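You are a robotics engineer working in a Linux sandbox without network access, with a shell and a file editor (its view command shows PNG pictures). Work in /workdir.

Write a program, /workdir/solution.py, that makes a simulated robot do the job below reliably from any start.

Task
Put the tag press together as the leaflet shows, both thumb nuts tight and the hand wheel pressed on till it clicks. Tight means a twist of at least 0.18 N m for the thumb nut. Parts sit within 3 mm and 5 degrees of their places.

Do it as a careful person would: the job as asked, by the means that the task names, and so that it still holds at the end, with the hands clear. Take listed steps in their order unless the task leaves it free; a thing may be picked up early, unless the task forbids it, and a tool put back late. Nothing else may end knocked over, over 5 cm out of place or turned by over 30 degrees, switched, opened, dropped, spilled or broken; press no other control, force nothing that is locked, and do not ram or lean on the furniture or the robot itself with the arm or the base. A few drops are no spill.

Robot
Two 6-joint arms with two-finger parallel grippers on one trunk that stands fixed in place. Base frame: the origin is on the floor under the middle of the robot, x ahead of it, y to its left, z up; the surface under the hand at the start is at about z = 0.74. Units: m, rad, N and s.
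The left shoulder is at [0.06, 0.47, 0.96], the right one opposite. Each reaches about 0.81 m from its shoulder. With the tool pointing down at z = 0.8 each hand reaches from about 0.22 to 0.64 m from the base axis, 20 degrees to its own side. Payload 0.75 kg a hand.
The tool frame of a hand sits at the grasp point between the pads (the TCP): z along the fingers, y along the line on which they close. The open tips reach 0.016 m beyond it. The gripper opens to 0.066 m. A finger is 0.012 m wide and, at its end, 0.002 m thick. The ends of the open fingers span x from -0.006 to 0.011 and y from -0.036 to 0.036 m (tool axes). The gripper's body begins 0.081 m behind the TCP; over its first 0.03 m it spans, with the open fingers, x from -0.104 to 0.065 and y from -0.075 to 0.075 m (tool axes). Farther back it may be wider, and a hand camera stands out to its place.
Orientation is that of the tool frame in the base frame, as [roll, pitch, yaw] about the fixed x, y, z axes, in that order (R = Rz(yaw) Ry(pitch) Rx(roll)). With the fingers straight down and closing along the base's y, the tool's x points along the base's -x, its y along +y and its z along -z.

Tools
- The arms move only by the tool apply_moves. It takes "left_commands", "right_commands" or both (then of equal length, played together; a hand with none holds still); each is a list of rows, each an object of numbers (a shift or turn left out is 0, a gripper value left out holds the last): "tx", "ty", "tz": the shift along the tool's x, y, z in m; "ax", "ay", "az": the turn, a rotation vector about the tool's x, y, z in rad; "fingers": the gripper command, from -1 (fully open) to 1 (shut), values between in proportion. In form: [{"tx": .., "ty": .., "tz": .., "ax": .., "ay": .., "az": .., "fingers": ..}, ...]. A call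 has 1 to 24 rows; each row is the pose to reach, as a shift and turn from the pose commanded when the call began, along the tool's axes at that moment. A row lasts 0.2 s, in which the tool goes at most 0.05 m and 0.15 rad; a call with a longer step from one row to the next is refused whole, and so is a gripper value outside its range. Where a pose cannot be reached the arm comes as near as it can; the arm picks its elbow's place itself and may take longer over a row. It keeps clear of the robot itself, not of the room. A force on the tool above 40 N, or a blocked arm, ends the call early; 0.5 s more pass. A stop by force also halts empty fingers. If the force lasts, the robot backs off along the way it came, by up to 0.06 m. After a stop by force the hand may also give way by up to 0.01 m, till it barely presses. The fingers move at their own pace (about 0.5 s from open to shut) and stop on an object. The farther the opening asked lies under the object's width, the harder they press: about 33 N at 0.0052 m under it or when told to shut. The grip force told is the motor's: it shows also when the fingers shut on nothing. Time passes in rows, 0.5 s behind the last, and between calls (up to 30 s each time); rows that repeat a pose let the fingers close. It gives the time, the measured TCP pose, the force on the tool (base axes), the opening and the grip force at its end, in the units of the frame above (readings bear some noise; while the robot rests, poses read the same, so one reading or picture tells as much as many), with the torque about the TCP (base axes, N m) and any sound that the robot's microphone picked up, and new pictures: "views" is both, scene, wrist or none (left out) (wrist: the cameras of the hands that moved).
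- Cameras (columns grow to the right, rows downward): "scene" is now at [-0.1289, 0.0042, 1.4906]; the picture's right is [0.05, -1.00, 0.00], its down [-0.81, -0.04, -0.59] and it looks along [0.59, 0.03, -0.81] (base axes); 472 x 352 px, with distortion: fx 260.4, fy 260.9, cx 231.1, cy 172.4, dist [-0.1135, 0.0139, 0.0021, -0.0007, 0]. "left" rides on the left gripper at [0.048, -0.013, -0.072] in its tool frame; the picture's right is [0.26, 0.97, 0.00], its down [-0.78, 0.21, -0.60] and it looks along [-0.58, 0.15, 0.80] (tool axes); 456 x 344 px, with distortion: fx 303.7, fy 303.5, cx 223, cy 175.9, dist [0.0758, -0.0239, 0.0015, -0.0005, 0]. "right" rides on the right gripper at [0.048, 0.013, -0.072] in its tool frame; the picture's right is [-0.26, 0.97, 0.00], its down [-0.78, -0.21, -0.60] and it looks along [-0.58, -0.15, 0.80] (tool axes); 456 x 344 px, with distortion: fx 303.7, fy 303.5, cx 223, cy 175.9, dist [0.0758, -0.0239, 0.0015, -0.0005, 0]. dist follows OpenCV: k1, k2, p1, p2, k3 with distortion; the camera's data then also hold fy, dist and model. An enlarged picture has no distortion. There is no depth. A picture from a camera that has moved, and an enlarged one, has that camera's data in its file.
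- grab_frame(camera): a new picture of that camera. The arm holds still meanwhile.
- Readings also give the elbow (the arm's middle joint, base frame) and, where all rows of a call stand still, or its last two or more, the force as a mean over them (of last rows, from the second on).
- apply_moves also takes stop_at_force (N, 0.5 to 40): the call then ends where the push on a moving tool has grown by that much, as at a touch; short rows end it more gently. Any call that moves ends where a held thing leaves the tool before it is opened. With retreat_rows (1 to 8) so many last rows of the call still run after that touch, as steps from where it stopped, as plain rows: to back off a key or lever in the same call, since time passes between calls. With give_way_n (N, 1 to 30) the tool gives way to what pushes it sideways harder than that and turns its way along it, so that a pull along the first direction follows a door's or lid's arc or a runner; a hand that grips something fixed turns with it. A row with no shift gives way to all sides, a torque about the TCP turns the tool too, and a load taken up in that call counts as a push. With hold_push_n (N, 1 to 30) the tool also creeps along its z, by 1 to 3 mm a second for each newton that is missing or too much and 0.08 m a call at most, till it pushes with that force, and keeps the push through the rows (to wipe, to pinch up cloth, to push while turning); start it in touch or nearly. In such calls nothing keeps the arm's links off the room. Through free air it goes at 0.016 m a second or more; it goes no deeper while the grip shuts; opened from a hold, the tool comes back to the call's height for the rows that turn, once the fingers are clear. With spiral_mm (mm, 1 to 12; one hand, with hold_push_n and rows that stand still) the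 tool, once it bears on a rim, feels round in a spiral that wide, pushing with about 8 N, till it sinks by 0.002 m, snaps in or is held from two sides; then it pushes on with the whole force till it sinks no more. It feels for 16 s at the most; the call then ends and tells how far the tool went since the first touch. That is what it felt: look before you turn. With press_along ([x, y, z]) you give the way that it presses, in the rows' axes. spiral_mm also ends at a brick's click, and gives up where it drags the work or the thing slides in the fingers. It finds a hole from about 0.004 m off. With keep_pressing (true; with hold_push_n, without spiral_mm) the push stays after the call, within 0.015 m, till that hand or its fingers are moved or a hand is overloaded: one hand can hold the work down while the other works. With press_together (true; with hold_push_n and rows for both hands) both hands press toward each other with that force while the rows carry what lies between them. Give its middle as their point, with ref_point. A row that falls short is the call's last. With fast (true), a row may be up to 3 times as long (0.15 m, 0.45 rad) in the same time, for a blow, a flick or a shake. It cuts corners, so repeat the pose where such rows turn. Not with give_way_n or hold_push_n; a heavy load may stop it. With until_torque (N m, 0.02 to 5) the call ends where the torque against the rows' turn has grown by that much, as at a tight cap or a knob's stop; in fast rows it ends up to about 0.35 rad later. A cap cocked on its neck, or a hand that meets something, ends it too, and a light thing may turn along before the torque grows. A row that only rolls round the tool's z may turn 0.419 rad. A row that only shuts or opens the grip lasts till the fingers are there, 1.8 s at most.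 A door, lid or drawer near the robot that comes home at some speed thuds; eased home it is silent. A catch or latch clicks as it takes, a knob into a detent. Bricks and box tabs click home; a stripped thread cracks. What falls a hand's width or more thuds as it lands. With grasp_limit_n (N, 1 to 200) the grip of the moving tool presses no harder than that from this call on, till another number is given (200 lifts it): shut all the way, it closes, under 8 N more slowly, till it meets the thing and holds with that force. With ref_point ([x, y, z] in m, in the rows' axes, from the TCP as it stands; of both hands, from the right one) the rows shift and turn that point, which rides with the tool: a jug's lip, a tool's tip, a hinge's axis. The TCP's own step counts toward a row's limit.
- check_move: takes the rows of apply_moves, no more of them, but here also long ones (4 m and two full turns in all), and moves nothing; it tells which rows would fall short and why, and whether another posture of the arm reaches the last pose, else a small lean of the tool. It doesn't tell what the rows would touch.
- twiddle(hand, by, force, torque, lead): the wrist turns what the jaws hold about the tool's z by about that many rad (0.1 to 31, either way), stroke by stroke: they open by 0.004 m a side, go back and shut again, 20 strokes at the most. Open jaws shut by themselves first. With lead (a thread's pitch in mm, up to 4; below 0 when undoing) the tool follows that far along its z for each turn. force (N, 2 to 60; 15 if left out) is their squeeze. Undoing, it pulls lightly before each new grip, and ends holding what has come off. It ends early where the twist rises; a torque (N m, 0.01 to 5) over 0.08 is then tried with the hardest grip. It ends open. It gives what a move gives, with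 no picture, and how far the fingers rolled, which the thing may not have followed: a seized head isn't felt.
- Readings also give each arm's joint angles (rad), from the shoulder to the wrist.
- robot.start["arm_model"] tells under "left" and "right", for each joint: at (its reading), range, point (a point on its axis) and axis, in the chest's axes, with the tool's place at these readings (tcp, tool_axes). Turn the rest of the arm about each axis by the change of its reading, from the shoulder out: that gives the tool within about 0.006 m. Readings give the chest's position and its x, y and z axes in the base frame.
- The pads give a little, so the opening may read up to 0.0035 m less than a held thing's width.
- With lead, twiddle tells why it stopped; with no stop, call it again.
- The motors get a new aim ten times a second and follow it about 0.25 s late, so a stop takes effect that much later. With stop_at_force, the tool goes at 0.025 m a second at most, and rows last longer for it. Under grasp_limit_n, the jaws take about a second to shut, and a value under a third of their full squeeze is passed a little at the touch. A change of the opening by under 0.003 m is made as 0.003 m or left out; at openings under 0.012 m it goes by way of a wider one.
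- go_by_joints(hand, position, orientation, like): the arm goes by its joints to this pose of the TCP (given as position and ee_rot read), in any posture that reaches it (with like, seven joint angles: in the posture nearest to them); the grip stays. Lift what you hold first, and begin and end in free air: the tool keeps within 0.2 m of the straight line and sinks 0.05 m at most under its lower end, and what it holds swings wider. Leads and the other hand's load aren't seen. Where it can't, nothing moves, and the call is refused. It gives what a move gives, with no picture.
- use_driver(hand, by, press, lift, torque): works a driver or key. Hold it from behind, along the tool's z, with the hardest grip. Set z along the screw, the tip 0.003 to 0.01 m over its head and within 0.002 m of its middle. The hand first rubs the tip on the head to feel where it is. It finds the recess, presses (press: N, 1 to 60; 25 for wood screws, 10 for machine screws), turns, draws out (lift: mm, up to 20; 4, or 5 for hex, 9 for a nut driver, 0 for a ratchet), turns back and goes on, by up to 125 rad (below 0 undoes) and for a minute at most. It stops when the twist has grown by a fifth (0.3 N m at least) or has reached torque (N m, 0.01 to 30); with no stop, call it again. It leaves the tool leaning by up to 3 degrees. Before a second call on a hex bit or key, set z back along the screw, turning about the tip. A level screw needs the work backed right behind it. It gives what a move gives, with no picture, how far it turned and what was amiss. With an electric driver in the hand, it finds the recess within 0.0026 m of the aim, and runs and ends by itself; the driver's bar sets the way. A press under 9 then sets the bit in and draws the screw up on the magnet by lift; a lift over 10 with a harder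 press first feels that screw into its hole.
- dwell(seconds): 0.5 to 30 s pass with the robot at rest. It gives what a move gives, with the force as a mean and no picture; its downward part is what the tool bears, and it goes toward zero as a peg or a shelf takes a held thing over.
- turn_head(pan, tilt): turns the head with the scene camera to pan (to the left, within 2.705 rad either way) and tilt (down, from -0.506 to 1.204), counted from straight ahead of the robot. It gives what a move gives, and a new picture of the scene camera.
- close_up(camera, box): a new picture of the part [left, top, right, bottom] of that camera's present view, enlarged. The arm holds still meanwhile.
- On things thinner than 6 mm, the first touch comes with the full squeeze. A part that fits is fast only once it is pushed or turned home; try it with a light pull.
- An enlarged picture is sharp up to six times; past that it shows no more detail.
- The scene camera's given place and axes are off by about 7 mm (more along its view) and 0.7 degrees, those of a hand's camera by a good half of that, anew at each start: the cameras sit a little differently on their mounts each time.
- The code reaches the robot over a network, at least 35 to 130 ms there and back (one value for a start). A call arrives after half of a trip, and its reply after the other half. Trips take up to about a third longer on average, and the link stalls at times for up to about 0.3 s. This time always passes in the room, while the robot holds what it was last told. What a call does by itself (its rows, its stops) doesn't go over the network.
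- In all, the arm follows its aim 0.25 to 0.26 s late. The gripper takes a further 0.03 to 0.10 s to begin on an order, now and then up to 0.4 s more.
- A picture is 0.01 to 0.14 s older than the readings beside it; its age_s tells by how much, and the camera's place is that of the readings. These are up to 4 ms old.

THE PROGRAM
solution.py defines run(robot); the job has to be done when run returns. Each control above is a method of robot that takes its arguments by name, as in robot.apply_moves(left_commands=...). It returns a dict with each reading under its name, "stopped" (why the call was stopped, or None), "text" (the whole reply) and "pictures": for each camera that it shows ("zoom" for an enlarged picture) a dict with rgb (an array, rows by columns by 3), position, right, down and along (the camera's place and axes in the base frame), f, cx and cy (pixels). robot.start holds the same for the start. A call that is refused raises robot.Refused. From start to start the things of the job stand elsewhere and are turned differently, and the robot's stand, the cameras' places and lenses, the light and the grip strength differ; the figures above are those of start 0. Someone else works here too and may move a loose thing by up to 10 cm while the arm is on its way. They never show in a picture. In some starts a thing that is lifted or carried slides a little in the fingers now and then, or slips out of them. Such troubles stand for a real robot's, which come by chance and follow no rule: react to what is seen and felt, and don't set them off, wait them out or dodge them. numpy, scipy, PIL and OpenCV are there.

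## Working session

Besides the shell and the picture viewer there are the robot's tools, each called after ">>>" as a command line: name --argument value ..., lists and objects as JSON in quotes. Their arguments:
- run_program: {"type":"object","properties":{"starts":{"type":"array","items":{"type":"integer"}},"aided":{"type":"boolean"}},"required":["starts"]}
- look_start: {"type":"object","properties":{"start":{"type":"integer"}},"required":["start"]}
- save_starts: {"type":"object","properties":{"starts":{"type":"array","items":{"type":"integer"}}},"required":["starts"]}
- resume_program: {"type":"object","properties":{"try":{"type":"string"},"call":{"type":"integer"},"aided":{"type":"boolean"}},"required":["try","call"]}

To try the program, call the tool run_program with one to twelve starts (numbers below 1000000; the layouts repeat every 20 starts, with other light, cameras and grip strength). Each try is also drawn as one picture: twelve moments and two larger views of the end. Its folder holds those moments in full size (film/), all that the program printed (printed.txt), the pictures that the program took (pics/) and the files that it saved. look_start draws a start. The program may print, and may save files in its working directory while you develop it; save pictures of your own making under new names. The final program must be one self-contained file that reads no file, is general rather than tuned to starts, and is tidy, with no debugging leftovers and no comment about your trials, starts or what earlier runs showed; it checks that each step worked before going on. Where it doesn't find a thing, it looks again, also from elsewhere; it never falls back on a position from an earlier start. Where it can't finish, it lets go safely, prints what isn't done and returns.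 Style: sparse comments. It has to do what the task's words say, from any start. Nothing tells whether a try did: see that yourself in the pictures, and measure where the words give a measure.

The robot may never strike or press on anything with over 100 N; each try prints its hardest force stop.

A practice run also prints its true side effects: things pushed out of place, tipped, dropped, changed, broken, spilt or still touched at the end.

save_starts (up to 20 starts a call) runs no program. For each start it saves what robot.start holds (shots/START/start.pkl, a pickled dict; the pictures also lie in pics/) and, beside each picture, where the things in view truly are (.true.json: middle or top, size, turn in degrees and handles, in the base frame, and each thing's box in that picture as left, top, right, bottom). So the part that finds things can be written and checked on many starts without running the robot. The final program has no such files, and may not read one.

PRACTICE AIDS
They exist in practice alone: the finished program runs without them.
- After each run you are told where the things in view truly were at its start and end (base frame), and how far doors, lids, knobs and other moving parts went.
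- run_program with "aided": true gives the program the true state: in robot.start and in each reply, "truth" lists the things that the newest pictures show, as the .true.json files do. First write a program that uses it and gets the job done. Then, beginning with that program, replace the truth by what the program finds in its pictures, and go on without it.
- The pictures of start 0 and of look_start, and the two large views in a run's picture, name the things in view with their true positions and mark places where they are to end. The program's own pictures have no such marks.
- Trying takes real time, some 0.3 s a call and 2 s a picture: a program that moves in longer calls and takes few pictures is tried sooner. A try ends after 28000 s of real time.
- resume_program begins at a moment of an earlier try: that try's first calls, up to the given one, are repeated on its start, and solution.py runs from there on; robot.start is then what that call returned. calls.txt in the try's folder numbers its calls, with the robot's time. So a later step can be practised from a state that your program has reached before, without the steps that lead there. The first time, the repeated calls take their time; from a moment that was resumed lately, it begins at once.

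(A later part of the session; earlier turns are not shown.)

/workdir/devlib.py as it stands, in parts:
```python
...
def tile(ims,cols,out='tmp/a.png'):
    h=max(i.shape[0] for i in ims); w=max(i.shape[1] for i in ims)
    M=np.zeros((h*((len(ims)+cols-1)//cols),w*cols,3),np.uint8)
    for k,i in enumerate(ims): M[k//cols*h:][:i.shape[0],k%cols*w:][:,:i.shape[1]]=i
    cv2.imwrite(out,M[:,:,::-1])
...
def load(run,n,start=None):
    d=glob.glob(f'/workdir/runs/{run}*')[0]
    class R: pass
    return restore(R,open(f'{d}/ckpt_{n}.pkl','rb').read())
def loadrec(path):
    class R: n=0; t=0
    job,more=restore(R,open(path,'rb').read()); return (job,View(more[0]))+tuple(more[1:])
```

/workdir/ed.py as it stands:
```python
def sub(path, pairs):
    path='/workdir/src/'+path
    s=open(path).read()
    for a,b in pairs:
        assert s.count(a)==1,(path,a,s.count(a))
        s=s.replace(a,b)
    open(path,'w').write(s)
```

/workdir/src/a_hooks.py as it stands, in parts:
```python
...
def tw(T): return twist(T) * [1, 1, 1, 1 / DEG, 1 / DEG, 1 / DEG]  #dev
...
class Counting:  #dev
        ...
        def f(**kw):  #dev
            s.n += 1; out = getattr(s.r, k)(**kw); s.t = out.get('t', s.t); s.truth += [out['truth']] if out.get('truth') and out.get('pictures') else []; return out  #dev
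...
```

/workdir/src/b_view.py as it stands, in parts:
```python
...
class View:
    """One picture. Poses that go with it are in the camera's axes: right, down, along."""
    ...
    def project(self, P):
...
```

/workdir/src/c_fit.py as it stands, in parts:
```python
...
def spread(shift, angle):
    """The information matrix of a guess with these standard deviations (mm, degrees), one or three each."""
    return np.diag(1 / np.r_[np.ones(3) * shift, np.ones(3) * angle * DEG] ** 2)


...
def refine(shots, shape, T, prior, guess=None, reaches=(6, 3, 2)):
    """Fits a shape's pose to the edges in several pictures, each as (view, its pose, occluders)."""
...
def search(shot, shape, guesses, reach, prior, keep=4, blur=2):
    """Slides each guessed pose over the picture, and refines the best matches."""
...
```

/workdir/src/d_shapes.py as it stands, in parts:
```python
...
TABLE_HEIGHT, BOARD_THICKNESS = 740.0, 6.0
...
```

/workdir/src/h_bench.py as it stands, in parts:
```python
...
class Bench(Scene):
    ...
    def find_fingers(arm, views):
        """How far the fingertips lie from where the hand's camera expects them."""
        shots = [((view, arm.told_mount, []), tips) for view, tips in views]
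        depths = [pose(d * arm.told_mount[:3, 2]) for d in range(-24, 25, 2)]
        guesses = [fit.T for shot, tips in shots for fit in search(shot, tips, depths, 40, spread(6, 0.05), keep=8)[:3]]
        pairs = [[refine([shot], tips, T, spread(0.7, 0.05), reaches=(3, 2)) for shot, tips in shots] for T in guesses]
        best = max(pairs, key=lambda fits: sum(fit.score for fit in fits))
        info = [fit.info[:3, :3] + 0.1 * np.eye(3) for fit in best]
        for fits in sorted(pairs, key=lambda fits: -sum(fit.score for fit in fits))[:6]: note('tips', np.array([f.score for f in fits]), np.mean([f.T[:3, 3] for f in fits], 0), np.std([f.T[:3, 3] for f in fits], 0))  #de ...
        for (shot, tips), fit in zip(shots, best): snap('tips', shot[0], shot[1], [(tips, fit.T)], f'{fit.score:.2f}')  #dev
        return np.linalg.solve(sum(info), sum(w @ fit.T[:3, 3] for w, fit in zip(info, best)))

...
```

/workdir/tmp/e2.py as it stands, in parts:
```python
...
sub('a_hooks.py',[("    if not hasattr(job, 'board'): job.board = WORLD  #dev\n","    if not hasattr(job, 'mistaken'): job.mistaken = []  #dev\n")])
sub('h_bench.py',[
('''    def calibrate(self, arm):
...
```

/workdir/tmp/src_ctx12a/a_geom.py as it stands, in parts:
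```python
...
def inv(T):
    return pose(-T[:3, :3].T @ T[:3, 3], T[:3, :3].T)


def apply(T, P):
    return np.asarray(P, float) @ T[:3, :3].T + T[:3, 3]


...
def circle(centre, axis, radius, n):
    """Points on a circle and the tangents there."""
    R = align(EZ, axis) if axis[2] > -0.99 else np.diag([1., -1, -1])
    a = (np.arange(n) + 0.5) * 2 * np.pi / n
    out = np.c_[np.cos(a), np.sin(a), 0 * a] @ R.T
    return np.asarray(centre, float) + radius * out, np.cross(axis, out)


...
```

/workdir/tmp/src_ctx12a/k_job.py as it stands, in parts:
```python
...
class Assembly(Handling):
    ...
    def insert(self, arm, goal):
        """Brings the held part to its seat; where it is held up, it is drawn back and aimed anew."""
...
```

```bash
cd /workdir; python3 - <<'E'
from ed import sub
sub('h_bench.py',[("search(shot, tips, depths, 40, spread(6, 0.05), keep=8)","search(shot, tips, depths, 40, spread(6, 0.6), keep=8)"),("refine([shot], tips, T, spread(0.7, 0.05), reaches=(3, 2))","refine([shot], tips, T, spread(0.7, 0.6), reaches=(3, 2))")])
E
cat src/g_scene.py | grep -v "#dev"; grep -n -B6 -A6 "blocked" runs/058_start69/notes.txt | cut -c1-200; ./show.sh 058_start97 341 348 4 0.6
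```

```text
# ---------------------------------------------------------------- finding things with the scene camera

class Scene:
    """Where everything is. The frame's axes serve as the world's: the board's top is at height 0."""
    NEAR = (-20, 0), (-20, 200), (-20, -220)
    FAR = (-230, 230), (-230, -230), (0, 480), (0, -480)

    def __init__(self, robot):
        self.robot, self.parts, self.stands, self.mistaken = robot, [], [], []
        self.wide = self.camera = self.board_tone = None
        self.press, self.board = FRAME, WORLD

    def things(self, *skip):
        return [(FRAME, WORLD)] + [(p.kind.shape, p.T) for p in self.parts if p not in skip]

    def seated(self):
        return [p for p in self.parts if p.seat is not None]

    def loose(self):
        """The parts that don't belong to the landmark."""
        return [(p.kind.shape, p.T) for p in self.parts if p.seat is None or p.kind in (NUT, WHEEL)]

    def spare(self, kind):
        return [p for p in self.parts if p.kind is kind and p.seat is None]

    def update_press(self):
        """The frame and the parts in it, as one landmark."""
        inside = [s.moved(p.T) for p in self.seated() if p.kind not in (NUT, WHEEL) for s in p.kind.shape.solids]
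        self.press = Shape(FRAME.solids + inside, pitch=2.5)

    def beyond_board(self, P):
        """How far points lie outside the board's edges, along x and along y."""
        return np.abs(P[..., :2] - apply(self.board, (*BOARD_MIDDLE, 0))[:2]) - BOARD_HALF

    def support(self, xy):
        """The height of the top that a thing would lie on there."""
        column = np.c_[np.tile(xy[:2], (112, 1)), np.arange(112) + 0.5]
        solid = self.press.holds(column)
        if solid.any():
            return column[solid, 2].max() + 0.5
        return 0.0 if self.beyond_board(xy).max() < 0 else -BOARD_THICKNESS

    def clashes(self, kind, T, *skip):
        """Whether a part at this pose would be stuck in another thing."""
        core = apply(T, 0.8 * kind.points[::5])
        return any(shape.holds(apply(inv(U), core)).mean() > 0.08 for shape, U in self.things(*skip))

    def close_up(self, pixel, zoom):
        size = np.array([self.wide.w, self.wide.h])
        half = size / zoom / 2
        middle = np.clip(pixel, half, size - half)
        box = [int(v) for v in np.r_[middle - half, middle + half]]
        return View(self.robot.close_up(camera='scene', box=box)['pictures']['zoom'], self.board_tone)

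    def close_up_of(self, point, zoom=4):
        return self.close_up(self.wide.project(apply(inv(self.camera), point)), zoom)

    def find_frame(self):
        """Places the scene camera by the frame. Returns the pose of the robot's base."""
        for pan, tilt in ((0, 0.95), (0.5, 0.9), (-0.5, 0.9), (0, 0.7)):
            self.wide = wide = View(self.robot.turn_head(pan=pan, tilt=tilt)['pictures']['scene'])
            tone = wide.tone - np.median(wide.tone, (0, 1))
            pink = cv2.blur(((tone[..., 1] > 0.3) & (tone[..., 2] < 0)).astype(np.float32), (21, 21))
            for row, col in peaks(pink, 3, 21):
                view = self.close_up(np.array([col, row]), 4)
                middle = on_level(wide, wide.told, (col, row), TABLE_HEIGHT + 40)
                guesses = [pose((*middle[:2], TABLE_HEIGHT + BOARD_THICKNESS), rot(EZ * yaw * DEG))
                           for yaw in range(-40, 41, 5)]
                fit = search((view, view.told, []), FRAME, guesses, 40, spread((30, 30, 8), (0.8, 0.8, 10)))[0]
                if fit.score > 0.43:
                    level = pose((*fit.T[:2, 3], TABLE_HEIGHT + BOARD_THICKNESS), rot(EZ * yaw_of(fit.T)))
                    self.camera = inv(fit.T) @ view.told
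                    self.board_tone = np.median(tones_at((view, self.camera, [(FRAME, WORLD, 0)]), BOARD_POINTS), 0)
                    return inv(level)
        raise Trouble('the press frame was not found')

    def foreground(self, shot):
        """The colours as against the board's, and the pixels that show nothing known."""
        view, cam, hiding = shot
        back, rim = inv(cam), np.ones((7, 7), np.uint8)
        grown = lambda shape, T: cv2.dilate(view.cover(shape, back @ T).astype(np.uint8), rim) > 0
        board, known = view.cover(BOARD, back @ self.board), np.zeros((view.h, view.w), bool)
        for shape, T, _ in hiding:
            known |= grown(shape, T)
        bare = board & ~known & ~grown(FRAME, WORLD)
        tone = view.tone - (np.median(view.tone[bare], 0) if hiding and bare.any() else view.board_tone)
        table = np.median(tone[~board & ~known], 0) if (~board & ~known).any() else np.zeros(3)
        known |= grown(BOARD, self.board) & (np.linalg.norm(tone / (0.3, 0.06, 0.06), axis=2) < 1)
        off_board = cv2.erode(board.astype(np.uint8), rim) == 0
        known |= off_board & (np.linalg.norm((tone - table) / (0.17, 0.07, 0.07), axis=2) < 1)
        for shape, T, colour in [(FRAME, WORLD, PINK)] + [(p.kind.shape, p.T, p.kind.colour) for p in self.parts]:
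            known |= grown(shape, T) & (likeness(tone, colour) > 0.02)
        return tone, ~known & view.cover(WORK_AREA, back @ self.board)

    def lying_poses(self, kind, view, cam, pixel, step):
        """The poses in which a part seen at this pixel may lie."""
        guesses = [T for T in kind.near_seats()
                   if np.linalg.norm(on_level(view, cam, pixel, T[2, 3]) - T[:3, 3]) < kind.radius]
        for lie in kind.lies:
            turned = [turn(EZ, yaw) @ lie for yaw in kind.yaws(lie, step)]
            for level in LEVELS:
                spot = on_level(view, cam, pixel, level + lie[2, 3])
                around = spot[:2] + [(0, 0), (8, 8), (-8, 8), (8, -8), (-8, -8)]
                if any(abs(self.support(xy) - level) < 2 for xy in around):
                    guesses += [pose((*spot[:2], level or kind.lift)) @ T for T in turned]
            spot = on_level(view, cam, pixel, lie[2, 3] - 2)
            beyond = self.beyond_board(spot)
            for k in np.nonzero(beyond > -kind.radius)[0]:
                if lie is kind.lies[0] and beyond.max() < kind.radius < 40:
                    axis = np.cross(EZ, np.eye(3)[k] * np.sign(spot[k]))
                    guesses += [pose(spot, rot(axis * tilt * DEG) @ T[:3, :3]) for T in turned for tilt in (20, 40)]
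        return guesses

    def settled(self, kind, T, cam):
        """The pose, slid along the line of sight till the part no longer sinks into the board or the table."""
        for distance in range(20):
            U = pose(distance * unit((cam - T)[:3, 3])) @ T
            P = apply(inv(self.board) @ U, kind.points)
            if min(BOARD.depth(P).min(), P[:, 2].min() + BOARD_THICKNESS) > -1.2:
                return U
        return T

    @staticmethod
    def lying_flat(kind, T):
        """The pose laid flat on the nearest top, as a list that is empty if it is far from that."""
        flat, angle = kind.levelled(T)
        level = min(LEVELS + (kind.lift,), key=lambda z: abs(T[2, 3] - flat[2, 3] - z))
        return [raised(flat, level)] if angle < 7 * DEG and abs(T[2, 3] - flat[2, 3] - level) < 3.5 else []

    def credit(self, kind, T):
        """Less for each time that such a part seemed to lie there, and didn't."""
        return 0.7 ** sum(other is kind and np.linalg.norm(place - T[:3, 3]) < 12 for other, place in self.mistaken)

    def candidates(self, kind, shot, tone, free):
        view, cam, hiding = shot
        match, back = likeness(tone, kind.colour), inv(cam)
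        scale = view.f[0] / np.linalg.norm(on_level(view, cam, (view.w / 2, view.h / 2), 0) - cam[:3, 3])
        size = int(min(kind.radius, 40) * 1.3 * scale) | 1
        near, far = (cv2.GaussianBlur((match * free).astype(np.float32), (0, 0), size / k) for k in (3, 1))
        blurred = near - 1.5 * far
        found = []
        for row, col in peaks(blurred, 4 + len(kind.seats), size):
            if blurred[row, col] < 0.05:
                break
            guesses = self.lying_poses(kind, view, cam, (col, row), 15 if kind.radius < 40 else 6)
            others = hiding + [(s, T, 0.5) for s, T in self.things()]
            for fit in search((view, cam, others), kind.shape, guesses or [WORLD], int(kind.radius / 2 + 6),
                              spread((15, 15, 1.5), (4, 4, 15)), keep=8):
                covered = view.cover(kind.shape, back @ fit.T)
                whole = view.inside(view.project(apply(back @ fit.T, kind.shape.points))).mean()
                around = (cv2.dilate(covered.astype(np.uint8), np.ones((13, 13), np.uint8)) > 0) & ~covered
                if covered.any():
                    fit.score *= whole * np.sqrt(min(1, (match * (0.3 + 0.7 * free))[covered].mean() / 0.55))
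                    fit.score *= (1 - (match * free)[around].mean()) * (0.95 + 0.05 * fit.T[2, 2]) / FAINT.get(kind, 1)
                    fit.T = self.settled(kind, fit.T, cam)
                    fit.score *= self.credit(kind, fit.T)
                    found.append(fit)
        return found

    def recognise(self, shots, kinds):
        """Adds the missing parts of these kinds that the pictures show."""
        seen = [(shot, *self.foreground(shot)) for shot in shots]
        for kind in kinds:
            fits = [fit for args in seen for fit in self.candidates(kind, *args)] if self.missing(kind) else []
            for fit in sorted(fits, key=lambda f: -f.score):
                if self.clashes(kind, fit.T):
                    continue
                if fit.score < 0.3 or not self.missing(kind):
                    break
                self.parts.append(Part(kind, fit.T))
                for (view, cam, _), _, free in seen:
                    free &= ~view.cover(kind.shape, inv(cam) @ fit.T)

    def survey(self, known=()):
        """Looks with the scene camera for every part that is not yet in its seat, but for the known ones."""
        shots = []
        for spots in (self.NEAR, self.FAR):
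            shots += [(self.close_up_of((*spot, 20)), self.camera, []) for spot in spots]
            self.parts = self.seated() + list(known)
            self.recognise(shots, (BED, BRIDGE, WHEEL, BLOCK, BLACK_ROLLER, NUT, BEARING, STEEL_ROLLER))
            if not any(self.missing(kind) for kind in KINDS):
                break
        self.stands = self.stands or [(p.kind.stand, pose((*p.T[:2, 3], 0), rot(EZ * yaw_of(p.T))))
                                      for p in self.parts if p.kind.stand]

    def missing(self, kind):
        return len(kind.seats) - sum(p.kind is kind for p in self.parts)
376-  [s121_inspect] 0.74 0.56 312 [ 0.1  0.9 -0.1  0.3  0.5 -0.1]
377-CHECKPOINT 333 t 601.10 cpu 107.28 21:38:06
378-===== a thumb nut is not in its place
379-PLAN thumb nut left 14.32 1 seat [-20.  43. 123.] grip [   7.11    1.91    9.76   18.3  -139.      6.66] tool [  2.02 542.51  14.17  35.73 121.66 -38.52]
380-travel right [-180.56 -462.01  254.46   -4.14 -179.67    1.29] height 0
381-travel left [-39.81 582.32  26.29  35.73 121.66 -38.52] height 0
382:  said left ['the left forearm leant on something, up to 26 N', 'stopped in row 18 (left hand): the arm was blocked; the commanded pose is now the measured one']
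383:TROUBLE the left arm was stopped: stopped in row 18 (left hand): the arm was blocked; the commanded pose is now the measured one 
384-  said left ['the left forearm leant on something, up to 4 N']
385-  said left ['the left forearm leant on something, up to 10 N']
386-travel left [-180.73  378.71  254.25    3.57  178.49   -1.59] height 0
387-  said left ['the left forearm leant on something, up to 9 N']
388-track 0.56 1424 [ 0.29 -0.16 -0.   -0.    0.    0.15]
389-survey hand wheel 0.71 487 [ -19.37 -157.97   22.03    0.      0.03    7.29] taken
```

View /workdir/tmp/a.png

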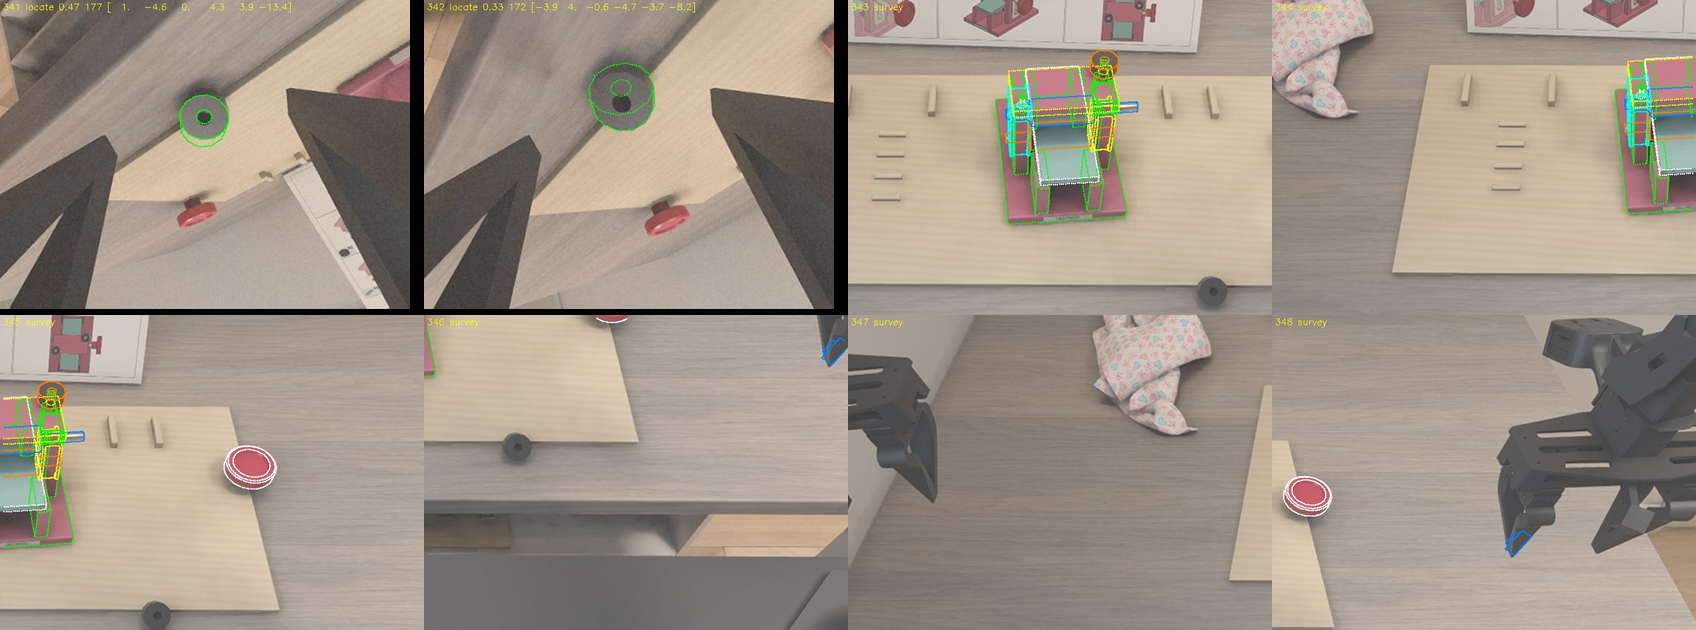

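```bash
cd /workdir; grep -n "WORK_AREA\|BOARD_HALF\|BOARD_MIDDLE =\|^BOARD\|FAINT =" src/d*.py src/a_geom.py | cut -c1-220; grep -n -A8 "^WORK_AREA" src/d*.py | cut -c1-160; grep -n -B1 -A8 "^NUT = " src/d_zkinds.py | cut -c1-170; sed -n 1,60p src/d_zkinds.py; ls runs/058_start97/r34*; ls shots | tr '\n' ' '; cat src/e_kin.py | sed -n 1,40p
```

```text
src/d_shapes.py:70:BOARD_HALF, BOARD_MIDDLE = np.array([145.0, 280.0]), np.array([-10.0, 0.0])
src/d_shapes.py:71:BOARD = Shape([box(*(BOARD_MIDDLE + np.outer(SIDES, BOARD_HALF)).T, (-BOARD_THICKNESS, 0))], pitch=5)
src/d_shapes.py:72:BOARD_POINTS = np.mgrid[-130:120:10, -250:251:10, :1].reshape(3, -1).T
src/d_shapes.py:73:WORK_AREA = Shape([box((x, x + 113), (y, y + 100), (-BOARD_THICKNESS, 0), 'plain')
src/d_zkinds.py:125:FAINT = {STEEL_ROLLER: 0.8}
src/d_shapes.py:73:WORK_AREA = Shape([box((x, x + 113), (y, y + 100), (-BOARD_THICKNESS, 0), 'plain')
src/d_shapes.py-74-                   for x in range(-400, 165, 113) for y in range(-700, 700, 100)])
src/d_shapes.py-75-WORLD = np.eye(4)
src/d_shapes.py-76-LEVELS = -BOARD_THICKNESS, 0, 12, REST + 8, POST_TOP + 8
src/d_shapes.py-77-LEAFLET_FOOT, LEAFLET_LEAN = 154.0, 0.36
src/d_shapes.py-78-
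src/d_shapes.py-79-
src/d_shapes.py-80-# ---------------------------------------------------------------- the hand
src/d_shapes.py-81-
114-    seats=[pose((0, 0, POST_TOP + 4))], rims=[STUD_TOP - POST_TOP], stand=plinth(27, 45, 10), lift=10)
115:NUT = Kind(
116-    'thumb nut', nut_shape(), BLACK, turns(EZ, 12), [UPRIGHT, ON_SIDE, UPSIDE_DOWN],
117-    grips([((0, 0, NUT_GRIP), 0)], FLATS, -EZ, 27, range(0, 56, 5))
118-    + grips([((0, 0, -2), 1)], FLATS, EZ, 27, range(20, 56, 5)),
119-    seats=[pose((*(j * STUD), NUT_HOME + THREAD)) for j in SIDES], rims=[STUD_TOP - POST_TOP - 8 - THREAD], axis=EZ)
120-WHEEL = Kind(
121-    'hand wheel', wheel_shape(), RED, turns(EZ, 24), [UPRIGHT, turn(EX, 45 * DEG), ON_SIDE, UPSIDE_DOWN],
122-    [g for tilt in range(0, 61, 5) for g in grips([((0, 0, 0), (tilt / 20) ** 2)], EY, -EZ, 54, [tilt])]
123-    + grips([((0, 0, -4), 1)], EY, EZ, 54, range(20, 56, 5)),


# ---------------------------------------------------------------- kinds of parts

class Grip:
    """The tool's pose in a part's axes: pads at centre, closing along across, fingers along toward."""

    def __init__(self, centre, across, toward, width, cost=0.0):
        across, toward = unit(across), unit(toward)
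        self.T = pose(centre, np.c_[np.cross(across, toward), across, toward]) @ pose(-PAD)
        self.width, self.cost = width, cost


def grips(centres, across, toward, width, tilts):
    """Grips at each (centre, cost), tilted about the closing line, with the hand either way round."""
    return [Grip(c, way * np.asarray(across), rot(np.asarray(across) * tilt * DEG) @ toward, width, cost)
            for c, cost in centres for tilt in tilts for way in SIDES]


def turns(axis, count):
    return [turn(axis, 2 * np.pi * k / count) for k in range(count)]


class Kind:
    """A kind of part. Its twins are the turns that change nothing, its lies the ways it can rest on a top.

    It goes into a seat along way, past rims that begin so many mm short of the seat. It may lie ready on a stand.
    A round part turns freely about its axis; a long one may come to lie in the press shifted along its length.
    """

    def __init__(self, name, shape, colour, twins, lies, grips, seats, rims,
                 way=-EZ, axis=0 * EZ, length=0 * EZ, stand=None, lift=0):
        self.name, self.shape, self.grips, self.stand, self.lift = name, shape, grips, stand, lift
        self.seats, self.rims, self.way, self.axis, self.length = seats, rims, way, axis, length
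        self.colour, self.twins = np.array(colour), np.array(twins)
        self.lies = [pose((0, 0, -apply(T, shape.points)[:, 2].min())) @ T for T in lies]
        self.radius = np.linalg.norm(shape.points, axis=1).max()
        self.points = surface_points(shape.solids, 4)
        self.tools = self.twins[None] @ np.array([g.T for g in grips])[:, None]

    def yaws(self, lie, step):
        """Turns about the vertical that give different looks."""
        turned = lie @ self.twins @ inv(lie)
        return np.arange(0, 2 * np.pi / (turned[:, 2, 2] > 0.999).sum() - 1e-6, step * DEG)

    def near_seats(self):
        """Poses in a seat, short of it, or shifted there."""
        shifts = np.arange(-48, 49, 12) if self.length.any() else [0]
        return [pose(s * self.length - d * self.way) @ T
                for T in self.seats for d in np.arange(0, self.rims[0] + 8, 8) for s in shifts]

    def nearest(self, T, like):
        """The twin of a pose that is turned least against another pose."""
        return T @ self.twins[np.einsum('ij,nji->n', like[:3, :3].T @ T[:3, :3], self.twins[:, :3, :3]).argmax()]

    def levelled(self, T):
        """The nearest pose that lies flat (on a top at height 0), and the angle to it."""
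        ups = np.array([(lie @ self.twins)[:, 2, :3] for lie in self.lies])
        i, j = np.unravel_index((ups @ T[2, :3]).argmax(), ups.shape[:2])
        up = T[:3, :3] @ ups[i, j]
runs/058_start97/r341_locate.pkl
runs/058_start97/r342_locate.pkl
0 1 10 11 12 13 14 15 16 17 18 19 2 3 4 5 6 7 8 9 

# ---------------------------------------------------------------- kinematics

def spin(axis, angles):
    """Rotations about one axis by many angles."""
    K = np.cross(np.eye(3), axis)
    a = np.asarray(angles, float)[..., None, None]
    return np.eye(3) + np.sin(a) * K + (1 - np.cos(a)) * (K @ K)


def angle_about(axis, a, b):
    return np.arctan2(np.cross(a, b) @ axis, (a * b).sum(-1) - (a @ axis) * (b @ axis))


class Chain:
    """Forward and inverse kinematics of one arm, from the model that the robot gives."""
    JOINTS = [0, 1, 3, 4, 5, 6]

    def __init__(self, model, chest):
        given = {key: np.array(model[key], float)[self.JOINTS] for key in ('range', 'point', 'axis', 'at')}
        self.limits = given['range']
        self.points = apply(chest, 1000 * given['point'])
        self.axes = unit(given['axis']) @ chest[:3, :3].T
        axes = Rotation.from_matrix(np.array(model['tool_axes']).T).as_matrix()
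        self.tool = chest @ pose(1000 * np.array(model['tcp']), axes)
        self.tool, self.points, self.axes = self.frames(-given['at'])
        self.shoulder, elbow, wrist = self.points[[1, 2, 4]]
        self.wrist = apply(inv(self.tool), wrist)
        self.upper, self.fore = elbow - self.shoulder, wrist - elbow
        self.length = np.linalg.norm(self.upper) + np.linalg.norm(self.fore)

    def frames(self, q):
        """The tool's pose, and each joint's point and axis."""
        T, points, axes = np.eye(4), [], []
        for p, a, angle in zip(self.points, self.axes, q):
            points.append(apply(T, p))
            axes.append(T[:3, :3] @ a)
            R = rot(a * angle)
            T = T @ pose(p - R @ p, R)
```

```bash
cd /workdir; python3 - <<'E'
import glob,cv2,numpy as np,os,re
fs={}
for d in sorted(glob.glob('runs/05[0-8]_*')):
    s=int(d.split('start')[1]); f=sorted(glob.glob(d+'/pics/00[1-9]_scene.png'))
    if f: fs[s%20]=f[0]
print(sorted(fs))
ims=[]
for k in sorted(fs):
    im=cv2.resize(cv2.imread(fs[k]),None,fx=.75,fy=.75,interpolation=cv2.INTER_AREA); cv2.putText(im,str(k),(4,18),0,.6,(0,255,255),2); ims.append(im)
while len(ims)%5: ims.append(0*ims[0])
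cv2.imwrite('tmp/a.png',np.vstack([np.hstack(ims[i:i+5]) for i in range(0,len(ims),5)]))
E
```

```text
[0, 1, 2, 3, 4, 5, 6, 7, 8, 9, 10, 11, 12, 13, 14, 15, 16, 17, 18, 19]
```

View /workdir/tmp/a.png

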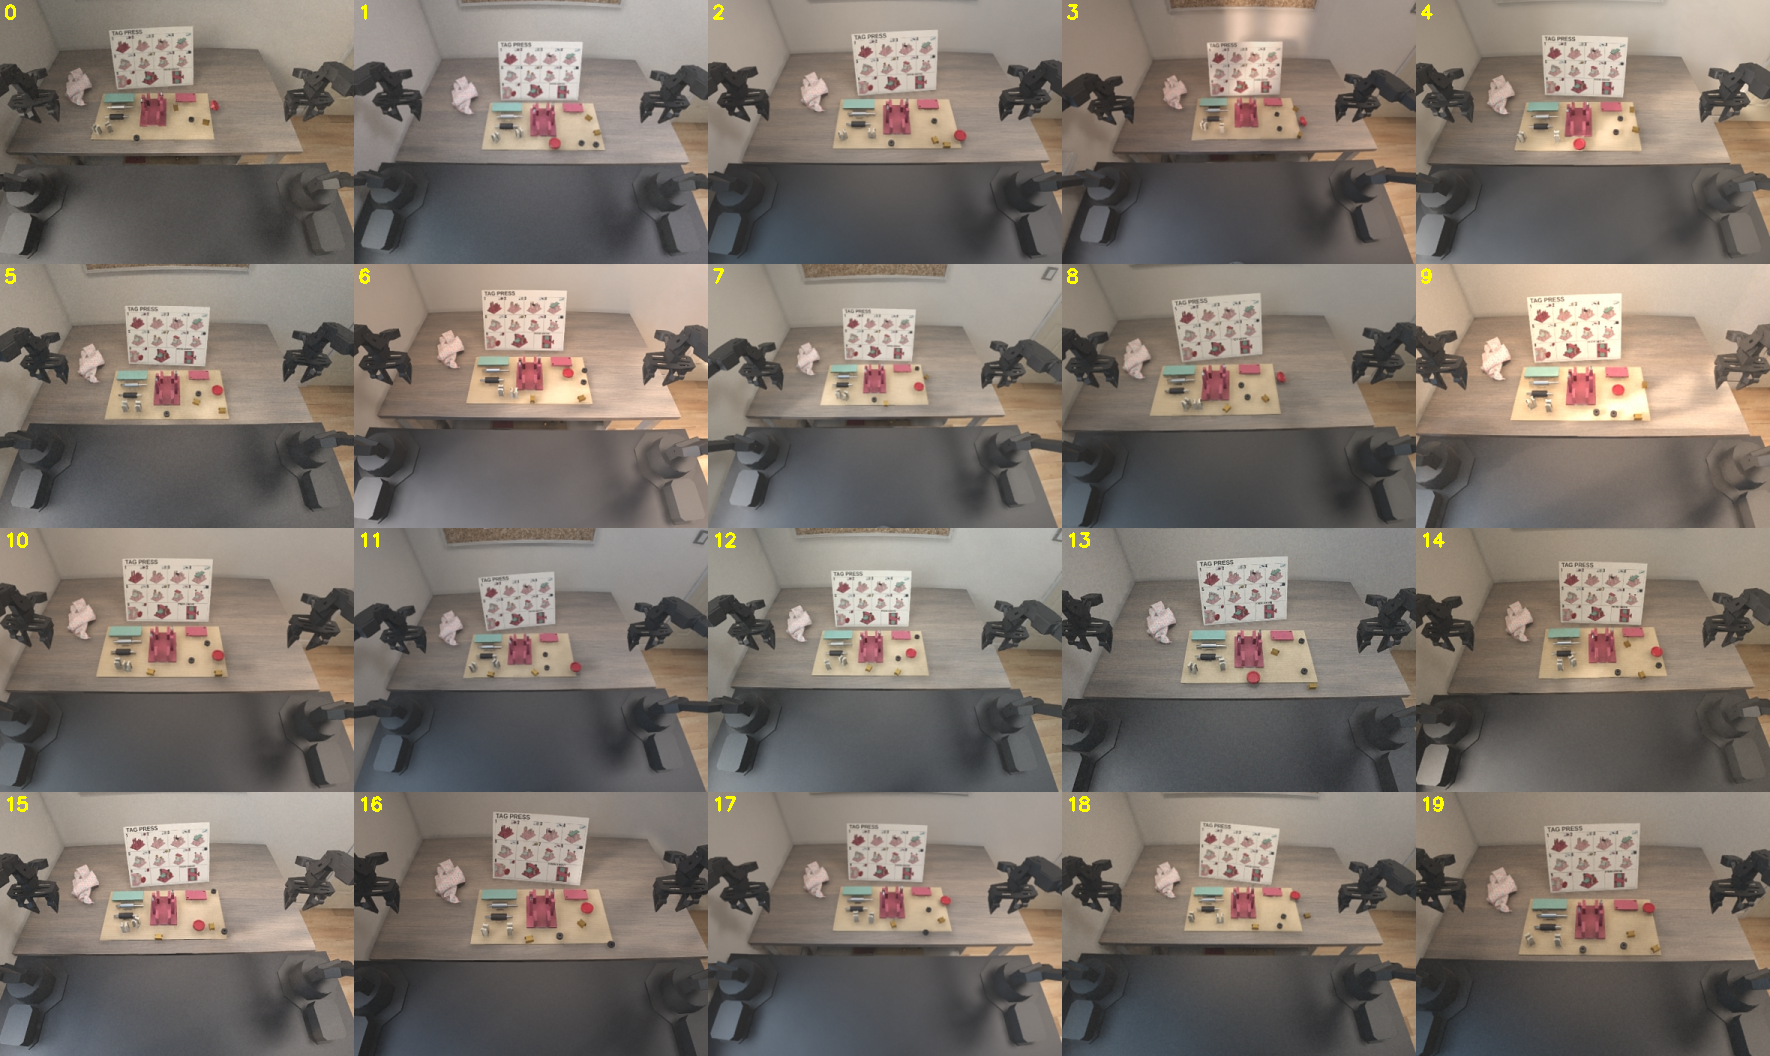

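```bash
cd /workdir; cat > tmp/t3.py <<'E'
import sys; sys.path.insert(0,'/workdir')
from devlib import *
for run in ('058_start97','058_start69','058_start86','058_start80'):
    f=sorted(glob.glob(f'runs/{run}/pics/00[1-9]_scene.png'))[0]
    j=json.load(open(f[:-3]+'json')); j['rgb']=cv2.imread(f)[:,:,::-1].copy(); v=View(j)
    im=cv2.resize(v.rgb,None,fx=2,fy=2)
    for y in (600,700,800):
        for x in range(200,900,20):
            q=v.project(apply(inv(v.told),np.array([x,y,TABLE_HEIGHT])))*2; cv2.circle(im,(int(q[0]),int(q[1])),1,(0,255,0),-1)
    globals().setdefault('ims',[]).append(im[:400,:500])
job,view,arm,part,known=loadrec('runs/058_start97/r341_locate.pkl')
print(tw(part.T),known)
t=json.load(open(glob.glob('shots/17/pics/*scene.true.json')[0]))
print([x for x in (t if isinstance(t,list) else t['things']) if 'nut' in str(x)])
tile(ims,4)
E
python3 tmp/t3.py; grep -n "thumb nut" runs/053_start77/notes.txt | head -20 | cut -c1-170;  grep -n "thumb nut" runs/058_start97/notes.txt | head -8 | cut -c1-170; grep -n -A22 "PLAN thumb nut" runs/053_start77/notes.txt | grep -i "locate\|lying" | head -20; grep -n -A10 "def nut_shape" src/d*.py
```

```text
[-182.95 -129.8     7.84   56.42  -85.49  -85.23] False
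[{'name': 'thumb nut', 'centre': [0.465, -0.243, 0.754], 'size': [0.028, 0.027, 0.016], 'yaw': -8.0, 'tilt': 0, 'foot_top_z': [0.746, 0.762], 'box': [244, 137, 252, 144]}, {'name': 'thumb nut', 'centre': [0.336, -0.211, 0.751], 'size': [0.028, 0.027, 0.016], 'yaw': 92.0, 'tilt': 41, 'foot_top_z': [0.736, 0.766], 'box': [246, 170, 255, 178]}]
9:survey thumb nut 0.74 179 [ -33.83 -183.6     7.      0.13    0.22   25.58] taken
10:survey thumb nut 0.46 154 [-164.38 -151.51    5.42   -0.56  -39.23    0.05] taken
11:survey thumb nut 0.20 257 [-100.27  105.45   13.93   90.73    3.12    4.1 ] 
395:===== a thumb nut is not in its place
396:PLAN thumb nut right 2.86 1 seat [ 20. -43. 123.] grip [ -1.42  -0.38  13.88 176.5   23.24 -15.44] tool [ -33.05 -184.52   20.87   28.7   167.94   -2.45]
406:GRASP thumb nut miss [ 0.88 -0.23 -0.56 -0.05  0.25  0.23] after [ 0.52  0.14 -0.39 -0.05  0.25  0.23] width 26.90 27 33.00
424:===== a thumb nut is not tight
484:===== a thumb nut is not in its place
485:PLAN thumb nut right 3.06 1 seat [-20.  43. 123.] grip [  2.14   0.57  13.72 166.07  21.86 -52.36] tool [-172.07 -151.28   17.39  169.4    17.66    6.16]
493:GRASP thumb nut miss [ 0.73 -1.62 -1.35  0.12  0.23 -0.38] after [ 0.73 -0.05 -0.64 -0.22  0.14  0.24] width 26.20 27 32.80
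512:===== a thumb nut is not tight
10:survey thumb nut 0.69 178 [ -34.44 -183.32    7.33    0.05   -0.33   27.73] taken
11:survey thumb nut 0.48 154 [-164.79 -151.39    5.41   -0.99  -38.93   -0.27] taken
12:survey thumb nut 0.19 210 [156.14 380.88   8.04  87.52  18.73  17.68] 
351:survey thumb nut 0.69 178 [ -33.91 -183.23    7.36    0.23   -0.43  -11.06] taken
352:survey thumb nut 0.48 154 [-164.78 -151.42    5.4    -1.07  -38.9     0.03] taken
353:survey thumb nut 0.19 205 [156.13 380.92   8.04  86.69  18.94  19.53] 
394:survey thumb nut 0.69 178 [ -33.96 -183.27    7.35    0.05   -0.3    27.78] taken
395:survey thumb nut 0.49 154 [-164.8  -151.39    5.41   -1.    -38.77    0.17] taken
399-  locate 0.76 178 other 0.75 177 True
400-  lying 0.73 0.76 [-0.61  0.28  0.77  0.34  0.92 -0.01]
401-  [s130_locate] 0.73 176 [ 0.4 -0.2 -0.3 -0.2 -0.5 -1.7]
403-  lying 0.72 0.74 [-0.16  0.06  0.2   0.05  0.69 -0.09]
404-  [s131_locate] 0.72 175 [ 0.1  0.2 -0.1  0.1 -0.  -0.4]
488-  locate 0.59 193 other 0.58 191 True
489-  [s178_locate] 0.59 193 [-3.2  0.1 -2.7  0.6 -1.3  1.8]
491-  [s179_locate] 0.69 178 [-1.1 -0.8 -3.7  0.2  0.1 -0.7]
src/d_shapes.py:49:def nut_shape():
src/d_shapes.py-50-    body = Solid([(14 * np.cos(a), 14 * np.sin(a), z) for a in np.arange(12) * np.pi / 6 for z in (-4, 8)])
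src/d_shapes.py-51-    return Shape([body, cylinder((0, 0, -8), (0, 0, -4), 8)], [((0, 0, 8 * k), EZ, 4.3) for k in SIDES], pitch=1)
src/d_shapes.py-52-
src/d_shapes.py-53-
src/d_shapes.py-54-def wheel_shape():
src/d_shapes.py-55-    return Shape([cylinder((0, 0, -22), (0, 0, -6), 10), cylinder((0, 0, -6), (0, 0, 4.2), 27),
src/d_shapes.py-56-                  cylinder((0, 0, 4.2), (0, 0, 6), 27, 25.2)], [((0, 0, 6), EZ, 20)], pitch=1.5)
src/d_shapes.py-57-
src/d_shapes.py-58-
src/d_shapes.py-59-def plate_shape(x, y, tint, holes=()):
```

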